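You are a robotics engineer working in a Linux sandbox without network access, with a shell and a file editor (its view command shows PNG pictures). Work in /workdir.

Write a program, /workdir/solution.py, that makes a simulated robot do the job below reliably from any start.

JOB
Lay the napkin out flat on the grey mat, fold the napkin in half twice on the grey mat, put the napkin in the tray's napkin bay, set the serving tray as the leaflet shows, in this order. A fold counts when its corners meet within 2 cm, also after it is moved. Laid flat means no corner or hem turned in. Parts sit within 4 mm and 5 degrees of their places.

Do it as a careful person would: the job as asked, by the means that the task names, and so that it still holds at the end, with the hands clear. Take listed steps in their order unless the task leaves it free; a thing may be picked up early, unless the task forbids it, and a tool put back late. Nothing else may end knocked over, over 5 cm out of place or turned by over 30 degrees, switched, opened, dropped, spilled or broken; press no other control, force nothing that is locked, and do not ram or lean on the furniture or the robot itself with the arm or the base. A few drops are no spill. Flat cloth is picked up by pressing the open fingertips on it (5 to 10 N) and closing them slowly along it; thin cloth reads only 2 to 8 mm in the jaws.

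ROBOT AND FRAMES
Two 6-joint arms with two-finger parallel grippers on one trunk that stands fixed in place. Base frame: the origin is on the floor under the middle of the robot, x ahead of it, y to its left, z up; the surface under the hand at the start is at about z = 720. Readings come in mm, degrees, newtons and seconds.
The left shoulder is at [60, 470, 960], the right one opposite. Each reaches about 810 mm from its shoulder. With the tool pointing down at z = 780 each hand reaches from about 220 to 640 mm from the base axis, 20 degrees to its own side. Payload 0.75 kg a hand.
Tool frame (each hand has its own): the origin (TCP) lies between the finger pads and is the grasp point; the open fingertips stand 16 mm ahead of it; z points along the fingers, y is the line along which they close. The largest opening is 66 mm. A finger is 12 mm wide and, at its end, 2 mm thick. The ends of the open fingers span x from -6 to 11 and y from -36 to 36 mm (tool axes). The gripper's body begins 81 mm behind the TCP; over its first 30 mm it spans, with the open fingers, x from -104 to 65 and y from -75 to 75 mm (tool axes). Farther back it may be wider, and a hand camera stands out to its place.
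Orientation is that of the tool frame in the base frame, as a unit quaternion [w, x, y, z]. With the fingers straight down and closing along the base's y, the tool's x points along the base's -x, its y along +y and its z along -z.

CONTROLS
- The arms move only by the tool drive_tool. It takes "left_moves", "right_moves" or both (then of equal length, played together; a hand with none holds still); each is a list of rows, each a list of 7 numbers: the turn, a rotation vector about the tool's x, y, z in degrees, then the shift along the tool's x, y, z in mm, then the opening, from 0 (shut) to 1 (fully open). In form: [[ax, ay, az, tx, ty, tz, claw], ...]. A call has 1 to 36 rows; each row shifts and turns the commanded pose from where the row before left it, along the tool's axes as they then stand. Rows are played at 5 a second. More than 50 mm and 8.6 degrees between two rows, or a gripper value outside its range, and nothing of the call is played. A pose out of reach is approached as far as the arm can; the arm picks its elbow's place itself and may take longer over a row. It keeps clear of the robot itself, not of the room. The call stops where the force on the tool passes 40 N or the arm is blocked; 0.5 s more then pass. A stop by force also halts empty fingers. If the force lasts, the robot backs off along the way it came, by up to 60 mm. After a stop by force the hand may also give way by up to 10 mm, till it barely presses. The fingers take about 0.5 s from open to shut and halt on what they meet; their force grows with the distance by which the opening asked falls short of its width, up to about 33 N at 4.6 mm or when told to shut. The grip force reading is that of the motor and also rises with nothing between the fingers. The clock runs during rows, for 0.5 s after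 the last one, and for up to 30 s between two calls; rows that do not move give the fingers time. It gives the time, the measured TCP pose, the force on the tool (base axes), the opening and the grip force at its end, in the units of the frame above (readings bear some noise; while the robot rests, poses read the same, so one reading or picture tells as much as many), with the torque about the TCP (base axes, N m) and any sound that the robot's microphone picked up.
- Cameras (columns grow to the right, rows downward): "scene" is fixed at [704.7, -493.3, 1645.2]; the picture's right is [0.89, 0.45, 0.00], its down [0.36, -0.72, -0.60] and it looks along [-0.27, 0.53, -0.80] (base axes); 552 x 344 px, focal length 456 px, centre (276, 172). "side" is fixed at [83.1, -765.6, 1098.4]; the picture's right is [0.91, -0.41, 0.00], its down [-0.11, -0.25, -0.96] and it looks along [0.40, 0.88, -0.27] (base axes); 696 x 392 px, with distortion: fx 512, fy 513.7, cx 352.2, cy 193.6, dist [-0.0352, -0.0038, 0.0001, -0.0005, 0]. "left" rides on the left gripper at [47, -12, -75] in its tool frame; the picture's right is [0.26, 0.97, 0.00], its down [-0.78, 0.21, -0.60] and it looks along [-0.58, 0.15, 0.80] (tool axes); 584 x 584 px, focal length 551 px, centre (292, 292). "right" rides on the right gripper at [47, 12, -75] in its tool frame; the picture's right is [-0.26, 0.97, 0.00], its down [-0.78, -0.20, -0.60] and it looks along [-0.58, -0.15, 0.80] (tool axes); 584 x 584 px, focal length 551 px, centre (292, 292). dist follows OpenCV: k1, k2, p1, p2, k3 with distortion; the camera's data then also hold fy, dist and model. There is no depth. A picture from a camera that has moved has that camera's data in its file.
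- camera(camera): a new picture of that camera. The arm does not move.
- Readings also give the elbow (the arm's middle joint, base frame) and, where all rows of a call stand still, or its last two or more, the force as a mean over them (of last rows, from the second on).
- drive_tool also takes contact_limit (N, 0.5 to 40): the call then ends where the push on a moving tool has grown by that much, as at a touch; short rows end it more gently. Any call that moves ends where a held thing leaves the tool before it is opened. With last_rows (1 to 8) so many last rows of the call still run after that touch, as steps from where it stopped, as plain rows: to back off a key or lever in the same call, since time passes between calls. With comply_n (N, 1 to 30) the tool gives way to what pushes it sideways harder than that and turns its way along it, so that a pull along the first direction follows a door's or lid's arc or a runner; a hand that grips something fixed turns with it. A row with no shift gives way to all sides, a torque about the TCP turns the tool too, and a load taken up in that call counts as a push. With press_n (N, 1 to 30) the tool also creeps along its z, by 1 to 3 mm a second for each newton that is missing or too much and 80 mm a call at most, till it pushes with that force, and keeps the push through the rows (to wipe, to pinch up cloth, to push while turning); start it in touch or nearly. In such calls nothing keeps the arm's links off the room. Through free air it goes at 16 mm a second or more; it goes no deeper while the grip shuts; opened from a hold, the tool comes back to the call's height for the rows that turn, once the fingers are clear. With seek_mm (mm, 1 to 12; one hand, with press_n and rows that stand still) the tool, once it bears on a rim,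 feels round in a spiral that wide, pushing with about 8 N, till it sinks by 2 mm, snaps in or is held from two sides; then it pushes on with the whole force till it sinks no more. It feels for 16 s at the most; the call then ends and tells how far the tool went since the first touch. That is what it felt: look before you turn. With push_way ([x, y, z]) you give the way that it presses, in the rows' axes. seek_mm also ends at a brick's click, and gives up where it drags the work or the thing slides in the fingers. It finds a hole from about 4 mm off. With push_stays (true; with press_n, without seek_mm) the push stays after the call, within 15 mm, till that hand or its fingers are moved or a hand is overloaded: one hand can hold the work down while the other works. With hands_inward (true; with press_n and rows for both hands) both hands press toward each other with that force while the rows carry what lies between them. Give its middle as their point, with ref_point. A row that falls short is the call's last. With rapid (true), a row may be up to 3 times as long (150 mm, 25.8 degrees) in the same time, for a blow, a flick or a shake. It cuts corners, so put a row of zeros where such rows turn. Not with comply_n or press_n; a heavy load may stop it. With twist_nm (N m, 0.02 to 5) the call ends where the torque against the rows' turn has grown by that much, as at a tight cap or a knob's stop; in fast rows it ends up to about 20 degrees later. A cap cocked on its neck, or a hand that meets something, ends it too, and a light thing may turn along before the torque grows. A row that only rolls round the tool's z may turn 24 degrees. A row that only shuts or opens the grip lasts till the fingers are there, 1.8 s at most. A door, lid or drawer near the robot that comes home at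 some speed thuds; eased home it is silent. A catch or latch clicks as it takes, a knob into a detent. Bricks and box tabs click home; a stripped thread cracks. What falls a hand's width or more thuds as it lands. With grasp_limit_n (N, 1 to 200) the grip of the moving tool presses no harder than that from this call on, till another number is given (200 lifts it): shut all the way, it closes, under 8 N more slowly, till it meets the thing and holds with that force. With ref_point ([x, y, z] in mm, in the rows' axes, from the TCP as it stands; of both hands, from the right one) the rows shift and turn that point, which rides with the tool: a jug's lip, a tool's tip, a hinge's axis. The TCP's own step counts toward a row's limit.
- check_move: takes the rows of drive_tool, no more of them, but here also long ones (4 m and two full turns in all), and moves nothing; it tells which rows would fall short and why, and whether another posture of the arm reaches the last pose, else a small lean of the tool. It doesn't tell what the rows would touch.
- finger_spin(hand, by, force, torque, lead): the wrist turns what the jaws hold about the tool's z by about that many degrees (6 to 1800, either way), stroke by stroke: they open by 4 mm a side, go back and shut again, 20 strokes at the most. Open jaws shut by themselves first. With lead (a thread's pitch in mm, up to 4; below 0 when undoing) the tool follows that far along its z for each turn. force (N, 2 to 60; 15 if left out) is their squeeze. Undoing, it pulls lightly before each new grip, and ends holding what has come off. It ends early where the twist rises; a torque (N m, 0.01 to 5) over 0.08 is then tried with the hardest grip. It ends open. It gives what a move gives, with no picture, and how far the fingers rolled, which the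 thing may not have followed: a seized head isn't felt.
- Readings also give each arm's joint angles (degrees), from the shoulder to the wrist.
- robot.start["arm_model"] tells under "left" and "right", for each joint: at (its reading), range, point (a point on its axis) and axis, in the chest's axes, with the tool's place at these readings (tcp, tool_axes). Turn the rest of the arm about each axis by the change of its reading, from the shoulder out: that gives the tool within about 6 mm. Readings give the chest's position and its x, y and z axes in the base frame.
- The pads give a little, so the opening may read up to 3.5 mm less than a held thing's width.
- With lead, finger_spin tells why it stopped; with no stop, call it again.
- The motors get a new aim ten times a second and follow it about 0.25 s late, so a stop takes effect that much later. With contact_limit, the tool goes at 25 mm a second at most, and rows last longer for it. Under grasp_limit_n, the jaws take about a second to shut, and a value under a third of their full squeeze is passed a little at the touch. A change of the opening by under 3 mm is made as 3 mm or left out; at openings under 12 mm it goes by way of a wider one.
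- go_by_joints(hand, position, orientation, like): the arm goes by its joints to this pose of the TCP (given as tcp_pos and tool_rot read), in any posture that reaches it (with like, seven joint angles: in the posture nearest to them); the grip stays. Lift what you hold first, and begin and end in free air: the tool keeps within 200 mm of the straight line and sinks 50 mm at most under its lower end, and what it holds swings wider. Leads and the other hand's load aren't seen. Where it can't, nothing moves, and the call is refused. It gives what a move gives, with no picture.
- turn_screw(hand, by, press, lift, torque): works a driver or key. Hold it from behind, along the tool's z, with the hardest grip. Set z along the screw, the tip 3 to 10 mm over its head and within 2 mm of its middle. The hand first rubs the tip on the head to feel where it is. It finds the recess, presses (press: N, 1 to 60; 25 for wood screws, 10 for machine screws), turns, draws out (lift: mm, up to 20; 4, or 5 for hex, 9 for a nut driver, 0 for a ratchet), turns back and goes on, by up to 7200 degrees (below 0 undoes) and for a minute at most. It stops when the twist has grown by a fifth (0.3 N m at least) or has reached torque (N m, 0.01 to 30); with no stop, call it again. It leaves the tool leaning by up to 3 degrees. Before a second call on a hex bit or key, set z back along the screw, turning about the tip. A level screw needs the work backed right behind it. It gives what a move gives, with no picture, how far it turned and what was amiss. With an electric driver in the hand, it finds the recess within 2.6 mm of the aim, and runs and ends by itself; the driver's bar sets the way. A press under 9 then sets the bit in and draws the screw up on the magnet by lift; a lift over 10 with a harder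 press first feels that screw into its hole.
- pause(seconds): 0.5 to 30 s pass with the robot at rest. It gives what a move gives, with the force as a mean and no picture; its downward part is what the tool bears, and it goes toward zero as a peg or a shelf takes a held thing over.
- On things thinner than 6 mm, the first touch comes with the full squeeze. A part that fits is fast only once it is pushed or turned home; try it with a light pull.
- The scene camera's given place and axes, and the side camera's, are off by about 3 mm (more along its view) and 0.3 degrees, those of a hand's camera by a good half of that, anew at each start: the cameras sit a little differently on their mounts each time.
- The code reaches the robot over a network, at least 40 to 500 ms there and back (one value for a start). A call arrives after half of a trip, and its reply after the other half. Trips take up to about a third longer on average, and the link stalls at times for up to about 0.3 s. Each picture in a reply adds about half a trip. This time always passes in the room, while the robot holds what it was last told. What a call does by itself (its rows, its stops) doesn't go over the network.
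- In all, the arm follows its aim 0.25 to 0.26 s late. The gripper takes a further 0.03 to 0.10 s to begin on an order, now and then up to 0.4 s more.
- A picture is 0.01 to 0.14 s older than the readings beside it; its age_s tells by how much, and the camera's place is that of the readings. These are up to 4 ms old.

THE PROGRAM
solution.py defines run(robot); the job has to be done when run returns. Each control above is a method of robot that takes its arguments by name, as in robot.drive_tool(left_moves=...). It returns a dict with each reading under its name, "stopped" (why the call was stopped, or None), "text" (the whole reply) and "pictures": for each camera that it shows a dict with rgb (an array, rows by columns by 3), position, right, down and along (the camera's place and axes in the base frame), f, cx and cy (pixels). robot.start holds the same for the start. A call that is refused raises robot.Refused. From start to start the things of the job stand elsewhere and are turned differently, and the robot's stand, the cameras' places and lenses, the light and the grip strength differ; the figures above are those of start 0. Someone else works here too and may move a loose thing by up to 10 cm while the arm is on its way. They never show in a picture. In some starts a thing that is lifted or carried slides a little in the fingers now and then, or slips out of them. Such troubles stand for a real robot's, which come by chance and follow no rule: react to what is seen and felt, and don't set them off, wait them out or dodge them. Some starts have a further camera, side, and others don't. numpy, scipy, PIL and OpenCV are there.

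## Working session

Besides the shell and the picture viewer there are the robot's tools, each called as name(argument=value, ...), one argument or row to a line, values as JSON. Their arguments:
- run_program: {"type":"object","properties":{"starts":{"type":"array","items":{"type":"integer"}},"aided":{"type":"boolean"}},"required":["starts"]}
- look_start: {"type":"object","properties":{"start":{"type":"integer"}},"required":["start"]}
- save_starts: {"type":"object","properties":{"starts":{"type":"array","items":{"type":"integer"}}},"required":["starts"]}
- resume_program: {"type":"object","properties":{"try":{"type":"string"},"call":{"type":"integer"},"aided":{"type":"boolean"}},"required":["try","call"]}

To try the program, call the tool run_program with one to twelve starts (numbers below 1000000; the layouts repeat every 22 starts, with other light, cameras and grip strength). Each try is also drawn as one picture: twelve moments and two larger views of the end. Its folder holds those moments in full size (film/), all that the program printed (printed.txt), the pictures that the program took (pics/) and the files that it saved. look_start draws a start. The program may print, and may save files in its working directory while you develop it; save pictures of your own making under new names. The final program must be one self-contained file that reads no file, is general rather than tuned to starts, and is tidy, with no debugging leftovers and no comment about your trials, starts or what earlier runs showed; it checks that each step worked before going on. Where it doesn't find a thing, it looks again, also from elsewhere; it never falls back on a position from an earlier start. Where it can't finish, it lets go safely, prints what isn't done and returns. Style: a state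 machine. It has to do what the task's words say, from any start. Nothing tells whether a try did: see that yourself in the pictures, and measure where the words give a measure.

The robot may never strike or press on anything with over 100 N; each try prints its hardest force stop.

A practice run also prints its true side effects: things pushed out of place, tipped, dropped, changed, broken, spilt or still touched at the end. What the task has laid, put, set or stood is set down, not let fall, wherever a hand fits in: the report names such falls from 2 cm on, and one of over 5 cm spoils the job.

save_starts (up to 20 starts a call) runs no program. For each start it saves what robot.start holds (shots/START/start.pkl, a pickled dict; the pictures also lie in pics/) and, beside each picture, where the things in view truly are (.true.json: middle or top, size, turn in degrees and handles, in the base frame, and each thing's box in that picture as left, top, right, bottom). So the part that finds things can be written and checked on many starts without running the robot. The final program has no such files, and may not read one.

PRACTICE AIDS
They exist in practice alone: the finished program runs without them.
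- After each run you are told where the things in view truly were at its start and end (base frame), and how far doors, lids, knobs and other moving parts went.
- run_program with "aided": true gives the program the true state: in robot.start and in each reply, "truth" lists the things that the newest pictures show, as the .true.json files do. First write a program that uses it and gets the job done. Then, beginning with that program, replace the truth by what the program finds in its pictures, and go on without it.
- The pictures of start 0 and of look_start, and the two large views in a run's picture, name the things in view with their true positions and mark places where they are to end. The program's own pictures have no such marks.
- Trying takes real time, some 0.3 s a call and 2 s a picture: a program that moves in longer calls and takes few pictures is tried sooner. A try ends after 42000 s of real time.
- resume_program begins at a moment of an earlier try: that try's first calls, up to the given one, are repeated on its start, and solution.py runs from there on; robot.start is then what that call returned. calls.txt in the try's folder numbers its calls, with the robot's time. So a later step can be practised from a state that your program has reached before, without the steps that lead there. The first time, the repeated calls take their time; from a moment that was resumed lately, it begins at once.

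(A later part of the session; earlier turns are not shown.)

```bash
cd /workdir; ls; ls src dev tools runs; cat mk.sh; cat src/a_core.py
```

```text
__pycache__
dev
mk.sh
pics
runs
shots
solution.py
src
start0
tools
var
view
dev:
base.py
c1.py
e1.py
e10.py
e11.py
e12.py
e13.py
e14.py
e15.py
e2.py
e3.py
e4.py
e5.py
e6.py
e7.py
e8.py
e9.py
lib1.py

runs:
003_start0
004_start0
005_start0
006_start0
007_start0
008_start0
009_start0
010_start0
010_start10
010_start3
011_start0
012_start0
013_start3
014_start3
015_start3
016_start3
017_start3
018_start3
019_start3
020_start3
021_start3
022_start0
022_start10
022_start3
023_start0
023_start10
023_start3
024_start10
025_start3
026_start0
026_start10
026_start3

src:
a_core.py
b_calib.py
c_cloth_sight.py
z_dev.py

tools:
ba.py
ba1.py
geo.py
mont.py
mv.py
th.py
tv.py
cd /workdir; F=""; for n in "$@"; do F="$F dev/$n.py"; done; cat src/[a-y]_*.py src/z_dev.py $F > solution.py; python3 -m py_compile solution.py
"""Lay out and fold a napkin, put it in the tray's bay and set the condiment tray.

Lengths are in mm and angles in degrees; places are in the robot's base frame.
"""
import cv2
import numpy as np
from scipy import ndimage
from scipy.optimize import least_squares
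from scipy.spatial.transform import Rotation

TABLE = 720.0
UP = np.array([0.0, 0.0, 1.0])


class Trouble(Exception):
    """A step did not work out."""


# ---------------------------------------------------------------- geometry

def turn(*vector):
    return Rotation.from_rotvec(np.ravel(vector), degrees=True).as_matrix()


def turn_vector(matrix):
    return Rotation.from_matrix(matrix).as_rotvec(degrees=True)


def turn_between(a, b):
    axis = np.cross(a, b)
    return turn(unit(axis) * np.degrees(np.arctan2(norm(axis), np.dot(a, b))))


def norm(v):
    return np.linalg.norm(v, axis=-1)


def unit(v):
    v = np.asarray(v, float)
    return v / np.maximum(norm(v), 1e-9)[..., None]


def heading(angle):
    return np.array([np.cos(np.radians(angle)), np.sin(np.radians(angle)), 0.0])


def bearing(v):
    return np.degrees(np.arctan2(v[1], v[0]))


def wrap(angle, period=360.0):
    return (angle + period / 2) % period - period / 2


def at(p, z):
    return np.array([p[0], p[1], z], float)


def ease(t):
    return t * t * (3 - 2 * t)


# -------------------------------------------------------------------- arms

JAW = 66.0          # widest opening
TIP = 16.0          # the fingertips stand this far ahead of the TCP
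ROLL = 168.0        # the wrist rolls this far either way
FINGERS_DOWN = np.diag([-1.0, 1.0, -1.0])
CAMERA_PLACE, CAMERA_SIGHT = np.array([47.0, -12.0, -75.0]), np.array([-0.58, 0.15, 0.80])


class Arm:
    """Kinematics of one arm, with the offsets between its motors and its links."""

    LINKS = np.array([[0, 0, 0], [60, 0, 300], [0, 0, 300], [0, 0, 0], [0, 0, 0], [0, 0, 200]], float)
    MOVING = [0, 1, 3, 4, 5, 6]

    def __init__(self, name, start):
        model = start["arm_model"][name]
        self.name = name
        self.shoulder = np.array(model["point"][1]) + start["chest position"]
        s = model["axis"][0][2]
        self.axes = np.array([[0, 0, s], [0, 1, 0], [0, 1, 0], [0, 0, s], [0, 1, 0], [0, 0, s]], float)
        self.limits = np.array(model["range"])[self.MOVING]
        self.offsets = np.zeros(6)
        self.mount = np.zeros(6)
        self.read(start)
        self.command = self.read_pose
        self.opening = min(self.width, JAW)

    def read(self, reply):
        w, x, y, z = reply[self.name + "_tool_rot"]
        self.read_pose = (np.array(reply[self.name + "_tcp_pos"]), Rotation.from_quat([x, y, z, w]).as_matrix())
        self.joints = np.array(reply[self.name + "_joint angles"])[self.MOVING]
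        self.width = reply[self.name + "_grip_width"]
        self.force = np.array(reply.get(self.name + "_mean force", reply[self.name + "_force"]))

    def chain(self, q):
        """The tool's pose, and each joint's axis and place."""
        p, R, axes, places = self.shoulder, np.eye(3), [], []
        for axis, link, angle in zip(self.axes, self.LINKS, q):
            axes.append(R @ axis)
            places.append(p)
            R = R @ turn(axis * angle)
            p = p + R @ link
        return p, R, np.array(axes), np.array(places)

    def solve(self, p, R):
        """Joint angles for a pose, elbow up; None if it is too far or too near."""
        wrist = p - R @ self.LINKS[5] - self.shoulder
        upper, fore, far = norm(self.LINKS[1]), norm(self.LINKS[2]), norm(wrist)
        if not 60 < far < upper + fore - 2:
            return None
        crank = np.degrees(np.arctan2(self.LINKS[1, 0], self.LINKS[1, 2]))
        lean = np.degrees(np.arctan2(norm(wrist[:2]), wrist[2])
                          - np.arccos((upper ** 2 + far ** 2 - fore ** 2) / (2 * upper * far)))
        bend = np.degrees(np.arccos((far ** 2 - upper ** 2 - fore ** 2) / (2 * upper * fore)))
        rest = (turn(0, 0, bearing(wrist)) @ turn(0, lean + bend, 0)).T @ R
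        roll = wrap(bearing(rest[:, 2]), 180)
        rest = turn(0, 0, -roll) @ rest
        pitch = np.degrees(np.arctan2(rest[0, 2], rest[2, 2]))
        spin = bearing((turn(0, -pitch, 0) @ rest)[:, 0])
        s = self.axes[0, 2]
        return np.array([s * bearing(wrist), lean - crank, bend + crank, s * roll, pitch, s * spin])

    def reaches(self, p, R, margin=3.0):
        q = self.solve(p, R)
        if q is None or not 20 < q[2] < 153:
            return False
        return bool(np.all(q > self.limits[:, 0] + margin) and np.all(q < self.limits[:, 1] - margin))

    def error(self, q, offsets=None):
        """The shift and turn that take a read pose to the true one."""
        p, R = self.chain(q)[:2]
        true_p, true_R = self.chain(q + (self.offsets if offsets is None else offsets))[:2]
        change = true_R @ R.T
        return true_p - change @ p, change

    @property
    def pose(self):
        shift, change = self.error(self.joints)
        return shift + change @ self.read_pose[0], change @ self.read_pose[1]

    @property
    def place(self):
        return self.pose[0]

    def azimuth(self, p):
        return bearing(np.asarray(p[:2]) - self.shoulder[:2])

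    def attitude(self, p, lean=0.0, roll=0.0, side=0.0):
        """Fingers down, rolled about themselves, then leaning away from the shoulder and to its left."""
        return turn(0, 0, self.azimuth(p)) @ turn(side, -lean, 0) @ turn(0, 0, roll) @ FINGERS_DOWN

    def stance(self, p, R):
        """The lean, roll and side that attitude() takes for this pose."""
        local = turn(0, 0, -self.azimuth(p)) @ R
        swing = turn_between(-UP, local[:, 2])
        side, back, _ = turn_vector(swing)
        return -back, bearing((swing.T @ local @ FINGERS_DOWN)[:, 0]), side

    def nearest_attitude(self, p, lean, roll, side=0.0):
        """The attitude, with its lean changed as little as the arm's reach demands."""
        for change in sorted(range(-70, 71), key=abs):
            R = self.attitude(p, lean + change, roll, side)
            if self.reaches(p, R, 1.0):
                return R
        raise Trouble(f"the {self.name} hand cannot reach {np.round(p)}")

    def aim(self, p, lean=0.0, yaw=None, opening=None):
        """A stop for Body.go(); with the fingers down the camera looks toward yaw and they close across it."""
        p = np.asarray(p, float)
        roll = 0.0 if yaw is None else np.clip(wrap(yaw - self.azimuth(p)), -ROLL, ROLL)
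        return p, self.nearest_attitude(p, lean, roll), opening

    def sighting(self, eye, target, yaw=None):
        """A stop that puts the hand's camera at eye, looking at target; None if it is out of reach."""
        mirror = np.array([1, 1 if self.name == "left" else -1, 1])
        way = unit(np.asarray(target, float) - eye)
        yaw = bearing(way) if yaw is None else yaw
        tilt = np.degrees(np.arctan2(way @ heading(yaw), -way[2]))
        R = turn(0, 0, yaw) @ turn(0, 36 - tilt, 0) @ FINGERS_DOWN
        R = turn_between(R @ (CAMERA_SIGHT * mirror), way) @ R
        p = eye - R @ (CAMERA_PLACE * mirror)
        return (p, R, JAW) if self.reaches(p, R) else None


# ---------------------------------------------------------------- pictures

FINGER_SHAPES = ([[0, 118], [135, 105], [132, 195], [0, 435]],
                 [[445, 245], [472, 192], [584, 255], [584, 584], [505, 584]])


class View:
    """A picture with its camera; a hand camera's place follows the arm's calibration."""

    def __init__(self, name, picture, arm=None):
        self.name, self.arm, self.rgb = name, arm, np.asarray(picture["rgb"])
        self.focal = np.array([picture["f"], picture.get("fy", picture["f"])])
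        self.centre = np.array([picture["cx"], picture["cy"]])
        self.bulge = np.array(picture.get("dist", [0.0, 0.0]))[:2]
        u, _, v = np.linalg.svd(np.array([picture["right"], picture["down"], picture["along"]]).T)
        self.given = (np.array(picture["position"], float), u @ v)
        self.joints = arm.joints if arm else None
        self.width = arm.width if arm else None
        self.locate()

    def located(self, offsets, mount):
        p, R = self.given
        shift, change = self.arm.error(self.joints, offsets)
        return shift + change @ (p + R @ mount[3:]), change @ R @ turn(mount[:3])

    def locate(self):
        self.eye, self.axes = self.located(self.arm.offsets, self.arm.mount) if self.arm else self.given

    def project(self, points):
        """Pixel indices of points; those behind the camera land far outside."""
        c = (np.asarray(points, float) - self.eye) @ self.axes
        x = np.where(c[..., 2:] > 1, c[..., :2] / np.maximum(c[..., 2:], 1), 50.0)
        r2 = np.minimum((x ** 2).sum(-1, keepdims=True), 1.5)
        return x * (1 + self.bulge[0] * r2 + self.bulge[1] * r2 ** 2) * self.focal + self.centre - 0.5

    def own_rays(self, pixels):
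        x = seen = (np.asarray(pixels, float) + 0.5 - self.centre) / self.focal
        for _ in range(4):
            r2 = (x ** 2).sum(-1, keepdims=True)
            x = seen / (1 + self.bulge[0] * r2 + self.bulge[1] * r2 ** 2)
        return unit(np.concatenate([x, np.ones_like(x[..., :1])], -1))

    def on_level(self, pixels, z):
        rays = self.own_rays(pixels) @ self.axes.T
        return self.eye + rays * ((z - self.eye[2]) / np.minimum(rays[..., 2:], -1e-3))

    def free(self):
        """The part of the picture that the open fingers leave free."""
        mask = np.ones(self.rgb.shape[:2], np.uint8)
        if self.arm:
            for shape in FINGER_SHAPES:
                cv2.fillPoly(mask, [np.array(shape)], 0)
            mask = cv2.erode(mask if self.name == "left" else mask[:, ::-1].copy(), np.ones((11, 11), np.uint8))
        return mask


# ------------------------------------------------------------------ motion

class Body:
    """Both arms and the cameras, moved in true poses."""

    ROW_MM, ROW_DEGREES, ROWS = 46.0, 7.9, 36

    def __init__(self, robot):
        self.robot = robot
        self.left, self.right = Arm("left", robot.start), Arm("right", robot.start)
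        self.arms = (self.left, self.right)

    def other(self, arm):
        return self.right if arm is self.left else self.left

    def take(self, reply):
        for arm in self.arms:
            arm.read(reply)
        return reply

    def view(self, camera):
        arm = camera if isinstance(camera, Arm) else None
        name = arm.name if arm else camera
        return View(name, self.robot.camera(camera=name)["pictures"][name], arm)

    def wait(self, seconds):
        self.take(self.robot.pause(seconds=seconds))

    def drive(self, aims, **options):
        """Play rows through the aims, {arm: [(place, axes, opening), ...]} as the motors read them.

        Returns why they were cut short, or None.
        """
        count = len(next(iter(aims.values())))
        for first in range(0, count, self.ROWS):
            moves = {}
            for arm, poses in aims.items():
                rows = moves[arm.name + "_moves"] = []
                for p, R, opening in poses[first:first + self.ROWS]:
                    last_p, last_R = arm.command
                    row = [*turn_vector(last_R.T @ R), *(last_R.T @ (p - last_p)), np.clip(opening / JAW, 0, 1)]
                    rows.append([float(v) for v in row])
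                    arm.command, arm.opening = (p, R), opening
            reply = self.take(self.robot.drive_tool(**moves, **options))
            stopped = reply["stopped"] or next((key for key in reply if "out of reach" in key), None)
            if stopped or "press_n" in options:
                for arm in aims:
                    arm.command = arm.read_pose
            if stopped:
                return stopped
        return None

    def follow(self, curves, speed=200.0, **options):
        """Move along curves, {arm: t -> (joint angles, opening)} with t from 0 to 1, at up to speed mm/s."""
        gaps = {}
        for arm, curve in curves.items():
            p, R = arm.chain(curve(0)[0] - arm.offsets)[:2]
            gaps[arm] = arm.command[0] - p, turn_vector(arm.command[1] @ R.T)

        def aims_at(arm, times):
            for t in times:
                q, opening = curves[arm](t)
                p, R = arm.chain(q - arm.offsets)[:2]
                yield p + gaps[arm][0] * (1 - t), turn(gaps[arm][1] * (1 - t)) @ R, opening

        fine = np.linspace(0, 1, 37)
        effort = np.zeros(len(fine) - 1)
        for arm in curves:
            poses = list(aims_at(arm, fine))
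            effort = np.maximum(effort, [max(norm(b[0] - a[0]) / min(speed / 5, self.ROW_MM),
                                             norm(turn_vector(a[1].T @ b[1])) / self.ROW_DEGREES)
                                         for a, b in zip(poses, poses[1:])])
        done = np.concatenate([[0], np.cumsum(effort + 1e-6)])
        ramp = 2 if done[-1] > 2 else 0
        for count in range(int(np.ceil(done[-1])) + ramp, 400):
            steps = np.minimum(np.minimum(np.arange(count) + 1, count - np.arange(count)), ramp + 1)
            times = np.interp(np.cumsum(steps) / steps.sum() * done[-1], done, fine)
            aims = {arm: list(aims_at(arm, times)) for arm in curves}
            if all(norm(b[0] - a[0]) < 49.5 and norm(turn_vector(a[1].T @ b[1])) < 8.5
                   for arm, poses in aims.items() for a, b in zip([arm.command] + poses, poses)):
                return self.drive(aims, **options)
        raise Trouble("no smooth way was found for the arm")

    @staticmethod
    def leg(arm, first, last):
        """Joint angles along a straight path, or along one by the joints where the wrist would swing over."""
        keys = np.array([[*p, *arm.stance(p, R)] for p, R, *_ in map(arm.chain, (first, last))])
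        times = np.linspace(0, 1, 13)
        try:
            q = np.array([arm.solve(k[:3], arm.nearest_attitude(k[:3], *k[3:]))
                          for k in keys[0] + times[1:-1, None] * (keys[1] - keys[0])])
            q = np.vstack([first, q, last])
            if np.abs(np.diff(q[:, 3:], axis=0)).max() > 40 or (np.abs(q[:, 4]).min() < 10 < np.abs(q[:, 3]).max()):
                q[:, 3:] = first[3:] + times[:, None] * (last - first)[3:]
                q[:, :3] = first[:3] + times[:, None] * (last - first)[:3]
        except Trouble:
            q = first + times[:, None] * (last - first)
        return lambda t: np.array([np.interp(t, times, column) for column in q.T])

    def route(self, arm, *stops):
        """A curve from here through stops (place, axes, opening); None keeps a value."""
        joints, openings = [arm.joints + arm.offsets], [arm.opening]
        for p, R, opening in stops:
            q = arm.solve(p, arm.nearest_attitude(p, *arm.stance(*arm.chain(joints[-1])[:2])) if R is None else R)
            if q is None:
                raise Trouble(f"the {arm.name} hand cannot reach {np.round(p)}")
            if abs(q[4]) < 4:
                q[3], q[5] = 0, wrap(q[3] + q[5])
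            joints.append(q)
            openings.append(openings[-1] if opening is None else opening)
        legs = [self.leg(arm, first, last) for first, last in zip(joints, joints[1:])]

        def curve(t):
            k = min(int(t * len(legs)), len(legs) - 1)
            return legs[k](t * len(legs) - k), np.interp(t * len(legs), range(len(joints)), openings)
        return curve

    def move(self, stops, **options):
        """Take arms through their stops, {arm: [stop, ...]}; a way that falls short is taken up again."""
        for _ in range(3):
            stopped = self.follow({arm: self.route(arm, *way) for arm, way in stops.items()}, **options)
            if not stopped or "out of reach" not in stopped:
                return stopped
            stops = {arm: way[-1:] for arm, way in stops.items()}
        raise Trouble("an arm did not get where it was sent")

    def go(self, arm, *stops, **options):
        return self.move({arm: stops}, **options)

    def go_both(self, left_stops, right_stops, **options):
        return self.move({self.left: left_stops, self.right: right_stops}, **options)

    def grip(self, arm, opening, rows=1, **options):
        return self.drive({arm: [(*arm.command, w) for w in np.linspace(arm.opening, opening, rows + 1)[1:]]},
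                          **options)

    def shift(self, arm, by, rows=1, **options):
        """Move the command by a true shift, leaving the joints' lag as it is."""
        p, R = arm.command
        by = arm.error(arm.joints)[1].T @ np.asarray(by, float)
        return self.drive({arm: [(p + by * (k + 1) / rows, R, arm.opening) for k in range(rows)]}, **options)

    def settle(self, arm, p, R=None, within=1.5, tries=3):
        """Work off what the soft joints lag behind a pose."""
        for _ in range(tries):
            here, axes = arm.pose
            twist = np.zeros(3) if R is None else turn_vector(R @ axes.T)
            if norm(p - here) < within and norm(twist) < within / 2:
                break
            step = (p - here) * min(1.0, 20 / max(norm(p - here), 1e-6))
            if self.drive({arm: [(arm.command[0] + step, turn(np.clip(twist, -3, 3)) @ arm.command[1], arm.opening)]}):
                break
```

```bash
cd /workdir; cat src/b_calib.py src/c_cloth_sight.py src/z_dev.py
```

```text
# ------------------------------------------------------------- calibration

def features(view):
    sift = cv2.SIFT_create(nfeatures=1200, contrastThreshold=0.012, enable_precise_upscale=True)
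    points, words = sift.detectAndCompute(cv2.cvtColor(view.rgb, cv2.COLOR_RGB2GRAY), view.free())
    if len(points) < 12:
        return np.zeros((0, 3)), np.zeros((0, 128))
    return view.own_rays([p.pt for p in points]), np.sqrt(words / words.sum(1, keepdims=True))


def common_rays(a, b, seen_a, seen_b):
    """Rays of two views to the same spots, in each camera's own axes; None if there are few."""
    if min(len(seen_a[0]), len(seen_b[0])) < 12:
        return None
    likeness = seen_a[1] @ seen_b[1].T
    best = np.argsort(-likeness, 1)[:, :2]
    index = np.arange(len(likeness))
    gaps = np.sqrt(np.maximum(2 - 2 * likeness[index[:, None], best], 0))
    rays_a, rays_b = seen_a[0], seen_b[0][best[:, 0]]
    across = unit(np.cross(rays_a @ a.axes.T, rays_b @ b.axes.T))
    good = ((gaps[:, 0] < 0.78 * gaps[:, 1]) & (likeness.argmax(0)[best[:, 0]] == index)
            & (np.abs(across @ (a.eye - b.eye)) < 60))
    rays_a, rays_b = rays_a[good], rays_b[good]
    if len(rays_a) < 12:
        return None
    _, kept = cv2.findEssentialMat(rays_a[:, :2] / rays_a[:, 2:], rays_b[:, :2] / rays_b[:, 2:], np.eye(3),
                                   cv2.RANSAC, 0.999, 1.2 / a.focal[0])
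    if kept is None or kept.sum() < 12:
        return None
    kept = np.flatnonzero(kept)
    kept = kept[np.linspace(0, len(kept) - 1, min(len(kept), 60)).astype(int)]
    return rays_a[kept], rays_b[kept]


def calibrate(arms, views):
    """Fit the joint offsets and camera mounts so that rays to the same spots meet.

    Returns the median miss in pixels and, for each arm, the number of rays it was fitted to.
    """
    seen = [features(view) for view in views]
    pairs = [(i, j, common_rays(views[i], views[j], seen[i], seen[j])) for i in range(len(views)) for j in range(i)]
    pairs = [(i, j, *rays) for i, j, rays in pairs if rays]
    if not pairs:
        return np.inf, [0, 0]
    first, second = (np.concatenate([[pair[k]] * len(pair[2]) for pair in pairs]) for k in (0, 1))
    rays_a, rays_b = (np.concatenate([pair[k] for pair in pairs]) for k in (2, 3))
    spread = np.tile([0.4, 0.4, 0.4, 3, 3, 3, 0.2, 0.2, 0.2, 1.5, 1.5, 2.5], len(arms))

    def misses(x):
        x = dict(zip(arms, x.reshape(-1, 2, 6)))
        eyes, axes = map(np.array, zip(*[view.located(*x[view.arm]) for view in views]))
        a, b = np.einsum("nij,nj->ni", axes[first], rays_a), np.einsum("nij,nj->ni", axes[second], rays_b)
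        base = unit(eyes[first] - eyes[second])
        across = np.cross(base, a)
        return views[0].focal[0] * (across * b).sum(1) / np.hypot(norm(across), norm(np.cross(base, b)))

    x = np.zeros(len(spread))
    for scale in (8.0, 2.0, 0.6, 0.6):
        weights = 1 / np.sqrt(1 + (misses(x) / scale) ** 2) if x.any() else 1.0
        x = least_squares(lambda v: np.concatenate([misses(v) * weights / scale, 2 * v / spread]), x,
                          loss="soft_l1", max_nfev=12).x
    for arm, (offsets, mount) in zip(arms, x.reshape(-1, 2, 6)):
        arm.offsets, arm.mount = offsets, mount
    for view in views:
        view.locate()
    good = np.abs(misses(x)) < 1
    owner = np.array([arms.index(view.arm) for view in views])
    return np.median(np.abs(misses(x))), [int((good & ((owner[first] == k) | (owner[second] == k))).sum())
                                          for k in range(len(arms))]


# ------------------------------------------------------- seeing the napkin

def disc(size):
    size = max(int(size), 1) | 1
    return cv2.getStructuringElement(cv2.MORPH_ELLIPSE, (size, size))


def balanced(view):
    """The picture, smoothed a little and rid of its colour cast."""
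    rgb = cv2.GaussianBlur(view.rgb.astype(np.float32), (0, 0), 0.9)
    pixels = rgb[view.free() > 0][::7]
    pixels = pixels[(pixels.max(1) < 245) & (pixels.min(1) > 45) & (pixels.min(1) > 0.72 * pixels.max(1))]
    cast = np.median(pixels / pixels.mean(1, keepdims=True), 0) if len(pixels) > 500 else 1.0
    return rgb / np.float32(cast)


def redness(rgb):
    r, g, b = np.moveaxis(rgb, -1, 0)
    return (r - g - 1.2 * np.abs(g - b)) / (r + g + b + 40)


def checks(red):
    """The red checks of the napkin and the pink ones that adjoin them."""
    pink = cv2.morphologyEx((red > 0.028).astype(np.uint8), cv2.MORPH_OPEN, disc(3))
    strong = cv2.morphologyEx((red > 0.085).astype(np.uint8), cv2.MORPH_OPEN, disc(3))
    _, labels = cv2.connectedComponents(pink)
    return np.isin(labels, np.unique(labels[(strong > 0) & (pink > 0)])).astype(np.uint8)


def outline_in(view, distance):
    """Where a picture shows the napkin (1), something else (0) or nothing that can be told (-1)."""
    per_mm = view.focal[0] / distance
    mask = cv2.morphologyEx(checks(redness(balanced(view))), cv2.MORPH_CLOSE, disc(24 * per_mm))
    mask = cv2.dilate(mask, disc(6 * per_mm)).astype(np.int8)
    mask[view.free() == 0] = -1
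    return mask


def sample(image, pixels, outside):
    u = np.round(pixels).astype(int)
    inside = (u >= 0).all(-1) & (u < image.shape[1::-1]).all(-1)
    return np.where(inside, image[np.where(inside, u[..., 1], 0), np.where(inside, u[..., 0], 0)], outside)


class Hanging:
    """The lower end of the hanging napkin, carved out by its outlines in several views."""

    def __init__(self, views, grip):
        self.views = views
        self.masks = [outline_in(view, norm(view.eye[:2] - grip[:2])) for view in views]
        span = np.arange(-170, 171, 4.0)
        grid = np.stack(np.meshgrid(grip[0] + span, grip[1] + span, np.arange(max(grip[2] - 600, TABLE + 40), grip[2] - 80, 4.0),
                                    indexing="ij"), -1)
        votes = np.array([sample(mask, view.project(grid), -1) for view, mask in zip(views, self.masks)])
        labels, count = ndimage.label((votes != 0).all(0) & ((votes > 0).sum(0) >= 2), np.ones((3, 3, 3)))
        if not count:
            raise Trouble("the napkin is not seen hanging from the hand")
        sizes = np.bincount(labels.ravel())[1:]
        self.tip = self.lowest(grid[np.isin(labels, 1 + np.flatnonzero(sizes > 0.05 * sizes.max()))])
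        # Seen edge-on, the very tip is too thin to show, so one view may miss it.
        self.tip = self.lowest(grid[(norm(grid - self.tip) < 38) & ((votes > 0).sum(0) >= 2)])
        self.sure = all(sample(mask, view.project(self.tip - 12 * UP), -1) >= 0 for view, mask in zip(views, self.masks))

    @staticmethod
    def lowest(points):
        points = points[points[:, 2] < points[:, 2].min() + 3]
        return points[np.argmin(norm(points - np.median(points, 0)))] + UP

    def section(self, height):
        """The middle of the napkin that far above its tip, and the way from there to one of its hems."""
        middle = self.tip
        for level in np.linspace(0, height, int(height / 6) + 1)[1:]:
            middle = at(middle, self.tip[2] + level)
            acrosses, middles, halves = [], [], []
            steps = np.arange(-level * 1.5 - 15, level * 1.5 + 15)
            for view, mask in zip(self.views, self.masks):
                across = unit(np.cross(UP, middle - view.eye))
                runs, count = ndimage.label(sample(mask, view.project(middle + steps[:, None] * across), -1) > 0)
                if count:
                    run = steps[runs == runs[runs > 0][np.argmin(np.abs(steps[runs > 0]))]]
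                    acrosses.append(across[:2])
                    middles.append(run.mean())
                    halves.append(max(np.ptp(run) / 2 - 3, 0))
            if len(acrosses) < 2:
                raise Trouble("the napkin's tip is not seen clearly")
            middle = middle + at(np.linalg.lstsq(acrosses, middles, rcond=None)[0], 0)
        ways = np.array([heading(a) for a in range(0, 180, 3)])
        shares = np.abs(ways[:, :2] @ np.transpose(acrosses))
        lengths = np.minimum(shares @ halves / (shares ** 2).sum(1), 1.1 * height)
        best = np.argmin(norm(shares * lengths[:, None] - halves))
        return middle, ways[best] * lengths[best]


# ==== development only ====
import pickle, time
np.set_printoptions(suppress=True, precision=1, linewidth=200)
class _D: n = 0; truth = {}; t0 = time.time(); log = []; now = 0; last = None; tag = ''
class _Spy:
    def __init__(s, robot):
        s._r = robot; s.start = robot.start; s.Refused = robot.Refused; _D.last = robot.start; _D.t0 = time.time(); _D.calls = 0
        for t in robot.start.get('truth', []): _D.truth[t['name']] = t
    def __getattr__(s, name):
        f = getattr(s._r, name)
        def call(**kw):
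            r = f(**kw); _D.calls += 1
            for t in r.get('truth') or []: _D.truth[t['name']] = t
            if 'time' in r: _D.now = r['time']; _D.last = r
            open('text.txt','a').write(f'--- {_D.calls} {name} {[(k,len(v) if isinstance(v,list) else v) for k,v in kw.items()]}\n'+r.get('text','')+'\n')
            for k in r:
                if 'out of reach' in k: print('   SHORT', _D.calls, k[:10], r[k], flush=True)
            if r.get('stopped'): print('   STOP', name, r['stopped'], flush=True)
            if name == 'camera':
                p = dict(r['pictures'][kw['camera']])
                p.update(cam=kw['camera'], tag=_D.tag, truth=r.get('truth'), calls=_D.calls, cal={a.name: (a.offsets, a.mount) for a in _D.body.arms},
                         read={k: v for k, v in _D.last.items() if k not in ('pictures', 'text', 'truth', 'arm_model')})
                pickle.dump(p, open(f'p{_D.n:03d}.pkl', 'wb')); _D.n += 1
            return r
        return call
def dev_body(robot):
    _D.body = Body(_Spy(robot)) if 'arm_model' in robot.start else None
    if _D.body is None:
        robot.start['arm_model'] = pickle.load(open('/workdir/shots/0/start.pkl', 'rb'))['arm_model']
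        _D.body = Body(_Spy(robot))
    return _D.body
def show(arm, tag=''):
    p = arm.place; lean, yaw, side = arm.stance(*arm.pose); yaw += arm.azimuth(p)
    print(f'[{_D.calls}] t={_D.now} real={time.time() - _D.t0:.0f}', tag, arm.name, p, f'lean {lean:.1f} side {side:.1f} yaw {yaw:.1f} w {arm.width}', 'F', arm.force, flush=True)
def nap(tag=''):
    t = _D.truth.get('napkin')
    if t: print(f'[{_D.calls}] t={_D.now} real={time.time() - _D.t0:.0f}', tag, 'NAP', np.array(t['own_corners']).astype(int).tolist(), 'open', t['lies_open'], 'top', t['top_z'],
                {k: v for k, v in t.items() if k not in ('own_corners', 'lies_open', 'top_z', 'name', 'centre', 'corners')}, flush=True)
def pic(b, cam, tag=''):
    _D.tag = tag; v = b.view(cam); _D.tag = ''; return v
def corners(): return np.array(_D.truth['napkin']['own_corners'])
CAL = {0: ([0.49, -0.24, 0.06, 0.15, -0.57, -0.59, -0.03, -0.08, -0.04, -0.34, 0.55, -3.87], [0.43, -0.07, -0.17, -2.81, 2.13, 2.0, 0.18, 0.01, 0.01, -0.1, 1.25, 0.32]),
       3: ([-0.14, -0.22, 0.55, 0.44, -0.07, -0.29, 0.11, -0.24, -0.07, -0.92, -1.06, -0.46], [-0.04, 0.12, -0.04, 0.07, 0.72, -4.19, 0.18, 0.02, 0.02, -0.54, -0.83, 2.7]),
       10: ([-0.21, 0.22, -0.36, 0.44, 0.45, -1.82, -0.11, -0.05, -0.02, -1.07, 0.14, -0.43], [-0.94, -0.19, 0.43, 2.69, -0.52, -1.23, -0.19, 0.07, 0.06, -1.13, -0.41, -3.04])}
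import os
def start_no(): return int(os.getcwd().split('start')[-1].split('_')[0])
def load_cal(b):
    f = f'/workdir/cal/{start_no()}.pkl'
    c = pickle.load(open(f, 'rb')) if os.path.exists(f) else CAL[start_no()]
    for a, v in zip(b.arms, c):
        a.offsets, a.mount = np.array(v[:6]), np.array(v[6:])
        if _D.last[a.name + '_grip_force'] > 5: a.opening = 0
def save_cal(b):
    os.makedirs('/workdir/cal', exist_ok=True)
    pickle.dump([np.r_[a.offsets, a.mount] for a in b.arms], open(f'/workdir/cal/{start_no()}.pkl', 'wb'))
```

```bash
cd /workdir; cat dev/lib1.py dev/e13.py dev/c1.py; cat tools/geo.py tools/mont.py tools/mv.py tools/tv.py
```

```text
def variant():
    n=0
    while True:
        try: os.mkdir(f'/workdir/var/{n}'); print('VARIANT',n); return n
        except FileExistsError: n+=1
def pinch(b,arm,p,yaw,opening=50,force=6,lean=0,rows=6,level=TABLE,tag=''):
    R=arm.aim(at(p,level+TIP),lean,yaw)[1]; tip=at(p,level)-R[:,2]*TIP
    b.go(arm,(tip+UP*50,R,opening)); 
    if tag: pic(b,arm,tag+' above')
    b.go(arm,(tip+UP*10,R,opening),speed=100); b.settle(arm,tip+UP*8,R,tries=1)
    way=[float(v) for v in R.T@-UP]
    b.grip(arm,opening,4,press_n=force,push_way=way)
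    b.grip(arm,0,rows,press_n=force,push_way=way); show(arm,'pinched')
def unpinch(b,arm,opening=44,force=4,rows=5):
    way=[float(v) for v in arm.pose[1].T@-UP]
    b.grip(arm,0,3,press_n=force,push_way=way)
    b.grip(arm,opening,rows,press_n=force,push_way=way)
def survey(b,tag,c=(480,250)):
    L=b.left; c=at(c,720)
    for back in (60,100,140,180,220):
        s=L.sighting(c+UP*520-heading(L.azimuth(c))*back,c-heading(L.azimuth(c))*40,L.azimuth(c))
        if s: break
    b.go(L,(L.place+UP*70,None,None),s,speed=230); v=pic(b,L,tag); nap(tag); return v
def look_hang(b,arm,grip,z,tag,dist=340):
    target=at(grip,z); base=bearing(target-arm.shoulder)
    stops=[(a,arm.sighting(target-heading(base+a)*dist,target)) for a in range(-80,81,5)]
    stops=[(a,s) for a,s in stops if s and (90 if z>1000 else 240)<s[0][0]<560]
    a0,a1=stops[0][0],stops[-1][0]; mid=np.clip(0,a0+40,a1-40) if a1-a0>80 else (a0+a1)/2
    V=[]
    for a in (mid-40,mid,mid+40):
        k=min(stops,key=lambda s:abs(s[0]-a)); b.go(arm,k[1],speed=240); V.append(pic(b,arm,f'{tag} {k[0]}'))
    return Hanging(V,grip)
def take_from_below(b,R,h):
    m,_=h.section(15); m=h.tip+np.clip(m-h.tip,-8,15)*[0.7,0.7,1]; Rr=R.aim(m,155)[1]; z=Rr[:,2]; p=m-z*8
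    b.go(R,(p-z*70-UP*10,Rr,66)); b.go(R,(p-z*10,Rr,66),speed=120); b.settle(R,p,tries=1); pic(b,R,'below'); b.grip(R,0,2); show(R,'A')
def take_hem(b,L,h,height=60):
    m,e=h.section(height); print('section',m,e)
    best=None
    for s in (1,-1):
        for off in range(-40,41,10):
            for lean in (80,70,60):
                way=bearing(-s*e)+off; Rr=turn(0,0,way)@turn(0,-lean,0)@FINGERS_DOWN; p=m+s*e+heading(way)*5
                if L.reaches(p,Rr) and L.reaches(p-Rr[:,2]*80,Rr):
                    cost=abs(off)+0.5*(80-lean)+0.6*max(0,abs(wrap(way-L.azimuth(p)))-30)
                    if best is None or cost<best[0]: best=(cost,p,Rr,off,lean,way)
    _,p,Rr,*r=best; print('hem',p,r); z=Rr[:,2]
    b.go(L,(p-z*80,Rr,66)); pic(b,L,'hem near'); b.go(L,(p-z*10,Rr,66),speed=120); b.settle(L,p,tries=1); pic(b,L,'hem at'); b.grip(L,0,2); show(L,'P')
def run(robot):
    b=dev_body(robot); L,R=b.arms; load_cal(b)
    pic(b,'scene'); nap(); t=_D.truth['napkin']
    p=np.array([*t['centre'][:2],772.])
    Rr=L.aim(p-UP*10,5)[1]; z=Rr[:,2]
    b.go_both([(p-z*90,Rr,66)],[R.aim((260,-300,1050),50,None,66)])
    b.go(L,(p,Rr,66),speed=120); b.grip(L,0,2); show(L,'heap')
    H=np.array([320,130,1400.])
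    b.go(L,L.aim(p+UP*220,40),L.aim(H,80),speed=200); 
    h=look_hang(b,R,L.place,H[2]-300,'A'); nap(); print('tip',h.tip,h.sure,h.section(15))
    if h.tip[2]<1070:
        b.go(L,L.aim(H+UP*min(170,1090-h.tip[2]),90)); h=look_hang(b,R,L.place,1110,'A2'); nap(); print('tip',h.tip,h.sure,h.section(15))
    take_from_below(b,R,h); nap()
    if R.width<0.5: return
    n=L.place[2]-R.place[2]; G=np.array([340,40,1410.])
    b.go_both([L.aim(R.place+[0,n*0.65,n*0.4],60),L.aim(G+[0,n*0.6,-n*0.55],50)],[R.aim(R.place+[0,-20,40],110),R.aim(G,90)],speed=200)
    b.grip(L,66,1); b.go(L,L.aim(L.place+[-30,100,-60],50)); b.wait(1)
    h=look_hang(b,L,R.place,G[2]-490,'P',290); nap(); print('tip',h.tip,h.sure,h.section(15))
    take_hem(b,L,h); nap()
    chord=norm(L.place-R.place); print('chord',chord)
    b.go_both([L.aim((400,420,1020),40,-90),L.aim((560,545,1060),0,-90)],[R.aim((360,80,1250),70),R.aim((500,75,1060),60)],speed=170); b.wait(0.5)
    pic(b,'scene','stretch'); nap(); show(L); show(R)
def run(robot):
    b=dev_body(robot); L,R=b.arms
    print([ (a.chain(a.joints)[0]-a.place, a.solve(*a.pose)-a.joints) for a in b.arms])
    V=[]; log=[]
    plan=[(((300,330,1080),-10,-30),((230,-280,1050),-5,10)),
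          (((250,170,1060),0,10),((330,-330,1020),-15,60)),
          (((430,330,980),-15,-95),((260,-170,940),5,-20)),
          (((330,110,940),15,-40),((470,-330,960),0,110)),
          (((300,400,1000),0,-30),((300,-40,1030),5,20)),
          (((300,400,1000),0,-30),((380,-60,930),25,70)),
          (((400,30,960),20,0),((300,-400,1000),0,30)),
          (((480,120,1000),10,-130),((380,-330,900),15,40)),
          ]
    last=(None,None)
    for l,r in plan:
        b.go_both([l],[r],speed=240); 
        for a,s,o in zip(b.arms,(l,r),last):
            log.append((a.name,a.solve(*a.command),a.joints))
            if s!=o: V.append(pic(b,a))
        last=(l,r)
    t=time.time();print(calibrate(b.arms,V),time.time()-t)
    for a in b.arms: print(a.offsets.round(2).tolist(),a.mount.round(2).tolist())
    pickle.dump(log,open('log.pkl','wb'))
    pic(b,'scene')
import sys;sys.path.insert(0,'/workdir/tools')
from mont import *
from scipy.spatial.transform import Rotation as Rot
from scipy.optimize import least_squares
np.set_printoptions(suppress=True,precision=2,linewidth=200)
def camR(p):
    R=np.array([p['right'],p['down'],p['along']]).T
    u,_,vt=np.linalg.svd(R); return u@vt
def proj(p,X,R=None,C=None):
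    R=camR(p) if R is None else R; C=p['position'] if C is None else C
    c=(np.atleast_2d(X)-C)@R
    x=c[:,:2]/c[:,2:]
    if 'dist' in p:
        k=p['dist'];r2=(x**2).sum(1,keepdims=True);x=x*(1+k[0]*r2+k[1]*r2**2)
    return x*[p['f'],p.get('fy',p['f'])]+[p['cx'],p['cy']]
def circ(c,r,n=40):
    a=np.linspace(0,2*np.pi,n);return np.c_[c[0]+r*np.cos(a),c[1]+r*np.sin(a),np.full(n,c[2])]
def trayT(t):
    a=np.radians(t['yaw']+90);R=np.array([[np.cos(a),-np.sin(a),0],[np.sin(a),np.cos(a),0],[0,0,1]])
    return lambda X:np.atleast_2d(X)@R.T+[t['centre'][0],t['centre'][1],0]
def draw(im,p,X,col=(0,255,255),R=None,C=None,s=1):
    R_=camR(p) if R is None else R; C_=p['position'] if C is None else C
    if (((X-C_)@R_)[:,2]<10).any(): return
    u=proj(p,X,R,C)
    cv2.polylines(im,[np.round((u*s-0.5)*16).astype(np.int32)],False,col,1,cv2.LINE_AA,4)
def overlay(p,T,R=None,C=None):
    im=p['rgb'].copy();f=trayT(T['serving tray'])
    rect=np.array([[-165,-135,740],[165,-135,740],[165,135,740],[-165,135,740],[-165,-135,740.]])
    for i in range(4): draw(im,p,f(np.linspace(rect[i],rect[i+1],2)),R=R,C=C)
    for k,r,z in [('salt pot',22,766),('oregano pot',22,766),('pepper pot',22,766),('oil cruet',11,815),('blue lid',22,728),('green lid',22,728),('black lid',22,728),('yellow stopper',11.5,744)]:
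        draw(im,p,circ([*T[k]['centre'][:2],z],r),R=R,C=C)
    return im
def ortho(p,x0,x1,y0,y1,z,res=1.0,f=None,R=None,C=None):
    xs=np.arange(x1,x0,-res);ys=np.arange(y1,y0,-res)
    X=np.stack([*np.meshgrid(xs,ys,indexing='ij'),np.full((len(xs),len(ys)),float(z))],-1).reshape(-1,3)
    if f: X=f(X)
    u=(proj(p,X,R,C)-0.5).reshape(len(xs),len(ys),2).astype(np.float32)
    return cv2.remap(p['rgb'],u[...,0],u[...,1],cv2.INTER_CUBIC)
def grid(im,x1,y1,res,step=50):
    im=im.copy()
    for x in np.arange(np.floor(x1/step)*step,x1-im.shape[0]*res,-step):
        r=int((x1-x)/res);cv2.line(im,(0,r),(12,r),(0,255,255),1);cv2.putText(im,str(int(x)),(14,r+4),0,0.4,(0,255,255),1)
    for y in np.arange(np.floor(y1/step)*step,y1-im.shape[1]*res,-step):
        r=int((y1-y)/res);cv2.line(im,(r,0),(r,12),(0,255,255),1);cv2.putText(im,str(int(y)),(r-10,24),0,0.4,(0,255,255),1)
    return im
import types
def lib():
    m=types.ModuleType('lib'); src=''.join(open(f).read() for f in sorted(glob.glob('/workdir/src/[a-y]_*.py')))
    exec(compile(src,'lib','exec'),m.__dict__); return m
_model=load(0)['arm_model']
def mkview(S,p):
    arm=None
    if p['cam'] in('left','right'):
        st=dict(p['read']);st['arm_model']=_model
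        arm=S.Arm(p['cam'],st)
        if 'cal' in p: arm.offsets,arm.mount=p['cal'][p['cam']]
    return S.View(p['cam'],p,arm)
def tr(p,name):
    for t in p['truth'] or []:
        if t['name']==name: return t
def marked(S,p):
    v=mkview(S,p);im=p['rgb'].copy();n=tr(p,'napkin')
    if n:
        for k,u in enumerate(v.project(np.array(n['own_corners']))):
            if abs(u).max()<3000:
                cv2.circle(im,tuple(int(x) for x in u),6,(0,255,255),1);cv2.putText(im,str(k),(int(u[0])+7,int(u[1])),0,0.5,(0,255,255),1)
    return im
def vortho(v,x0,x1,y0,y1,z=721,res=1.0):
    xs=np.arange(x1,x0,-res);ys=np.arange(y1,y0,-res)
    X=np.stack([*np.meshgrid(xs,ys,indexing='ij'),np.full((len(xs),len(ys)),float(z))],-1)
    u=v.project(X).astype(np.float32)
    return cv2.remap(v.rgb,u[...,0],u[...,1],cv2.INTER_CUBIC)
def topview(S,p,box=(250,750,0,600),res=1.0):
    im=grid(vortho(mkview(S,p),*box,721,res),box[1],box[3],res);n=tr(p,'napkin')
    if n:
        for k,c in enumerate(n['own_corners']):
            u=(int((box[3]-c[1])/res),int((box[1]-c[0])/res));cv2.circle(im,u,4,(0,255,255),1);cv2.putText(im,str(k),(u[0]+5,u[1]),0,0.5,(0,255,255),1)
    return im
import pickle,numpy as np,cv2,sys
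def load(s): return pickle.load(open(f'/workdir/shots/{s}/start.pkl','rb'))
def mont(ims,cols,path,scale=1):
    h=max(i.shape[0] for i in ims);w=max(i.shape[1] for i in ims)
    rows=(len(ims)+cols-1)//cols
    M=np.zeros((rows*h,cols*w,3),np.uint8)
    for k,i in enumerate(ims):
        M[k//cols*h:k//cols*h+i.shape[0],k%cols*w:k%cols*w+i.shape[1]]=i
    if scale!=1: M=cv2.resize(M,None,fx=scale,fy=scale,interpolation=cv2.INTER_AREA if scale<1 else cv2.INTER_CUBIC)
    cv2.imwrite(path,M[...,::-1])
def lab(i,t):
    i=i.copy();cv2.putText(i,str(t),(5,20),0,0.7,(255,255,0),2);return i
import json,glob
def truth(s):
    T={}
    for f in sorted(glob.glob(f'/workdir/shots/{s}/pics/*.true.json')):
        for x in json.load(open(f))['things']: T[x['name']]=x
    return T
def rundir(n):
    n=str(n).split(':');return sorted(glob.glob(f'/workdir/runs/{int(n[0]):03d}_start'+(n[1] if len(n)>1 else '*')))[0]
def pics(n): return [pickle.load(open(f,'rb')) for f in sorted(glob.glob(rundir(n)+'/p[0-9]*.pkl'))]
import sys;sys.path.insert(0,'/workdir/tools')
from geo import *
import mont as M_
S=lib()
d=sys.argv[1]
P=pics(d); idx=eval(sys.argv[2]) if len(sys.argv)>2 else range(len(P))
cols=int(sys.argv[3]) if len(sys.argv)>3 else 4
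sc=float(sys.argv[4]) if len(sys.argv)>4 else 0.6
mont([lab(marked(S,P[i]),f"{i} {P[i]['tag']}") for i in idx if i<len(P)],cols,'/workdir/view/m.png',sc)
import sys;sys.path.insert(0,'/workdir/tools')
from geo import *
S=lib();P=pics(sys.argv[1]);idx=eval(sys.argv[2]);cols=int(sys.argv[3]);res=float(sys.argv[4]);box=eval(sys.argv[5]) if len(sys.argv)>5 else (250,750,0,600)
mont([lab(topview(S,P[i],box,res),f"{i} {P[i]['tag']}") for i in idx if i<len(P)],cols,'/workdir/view/m.png')
```

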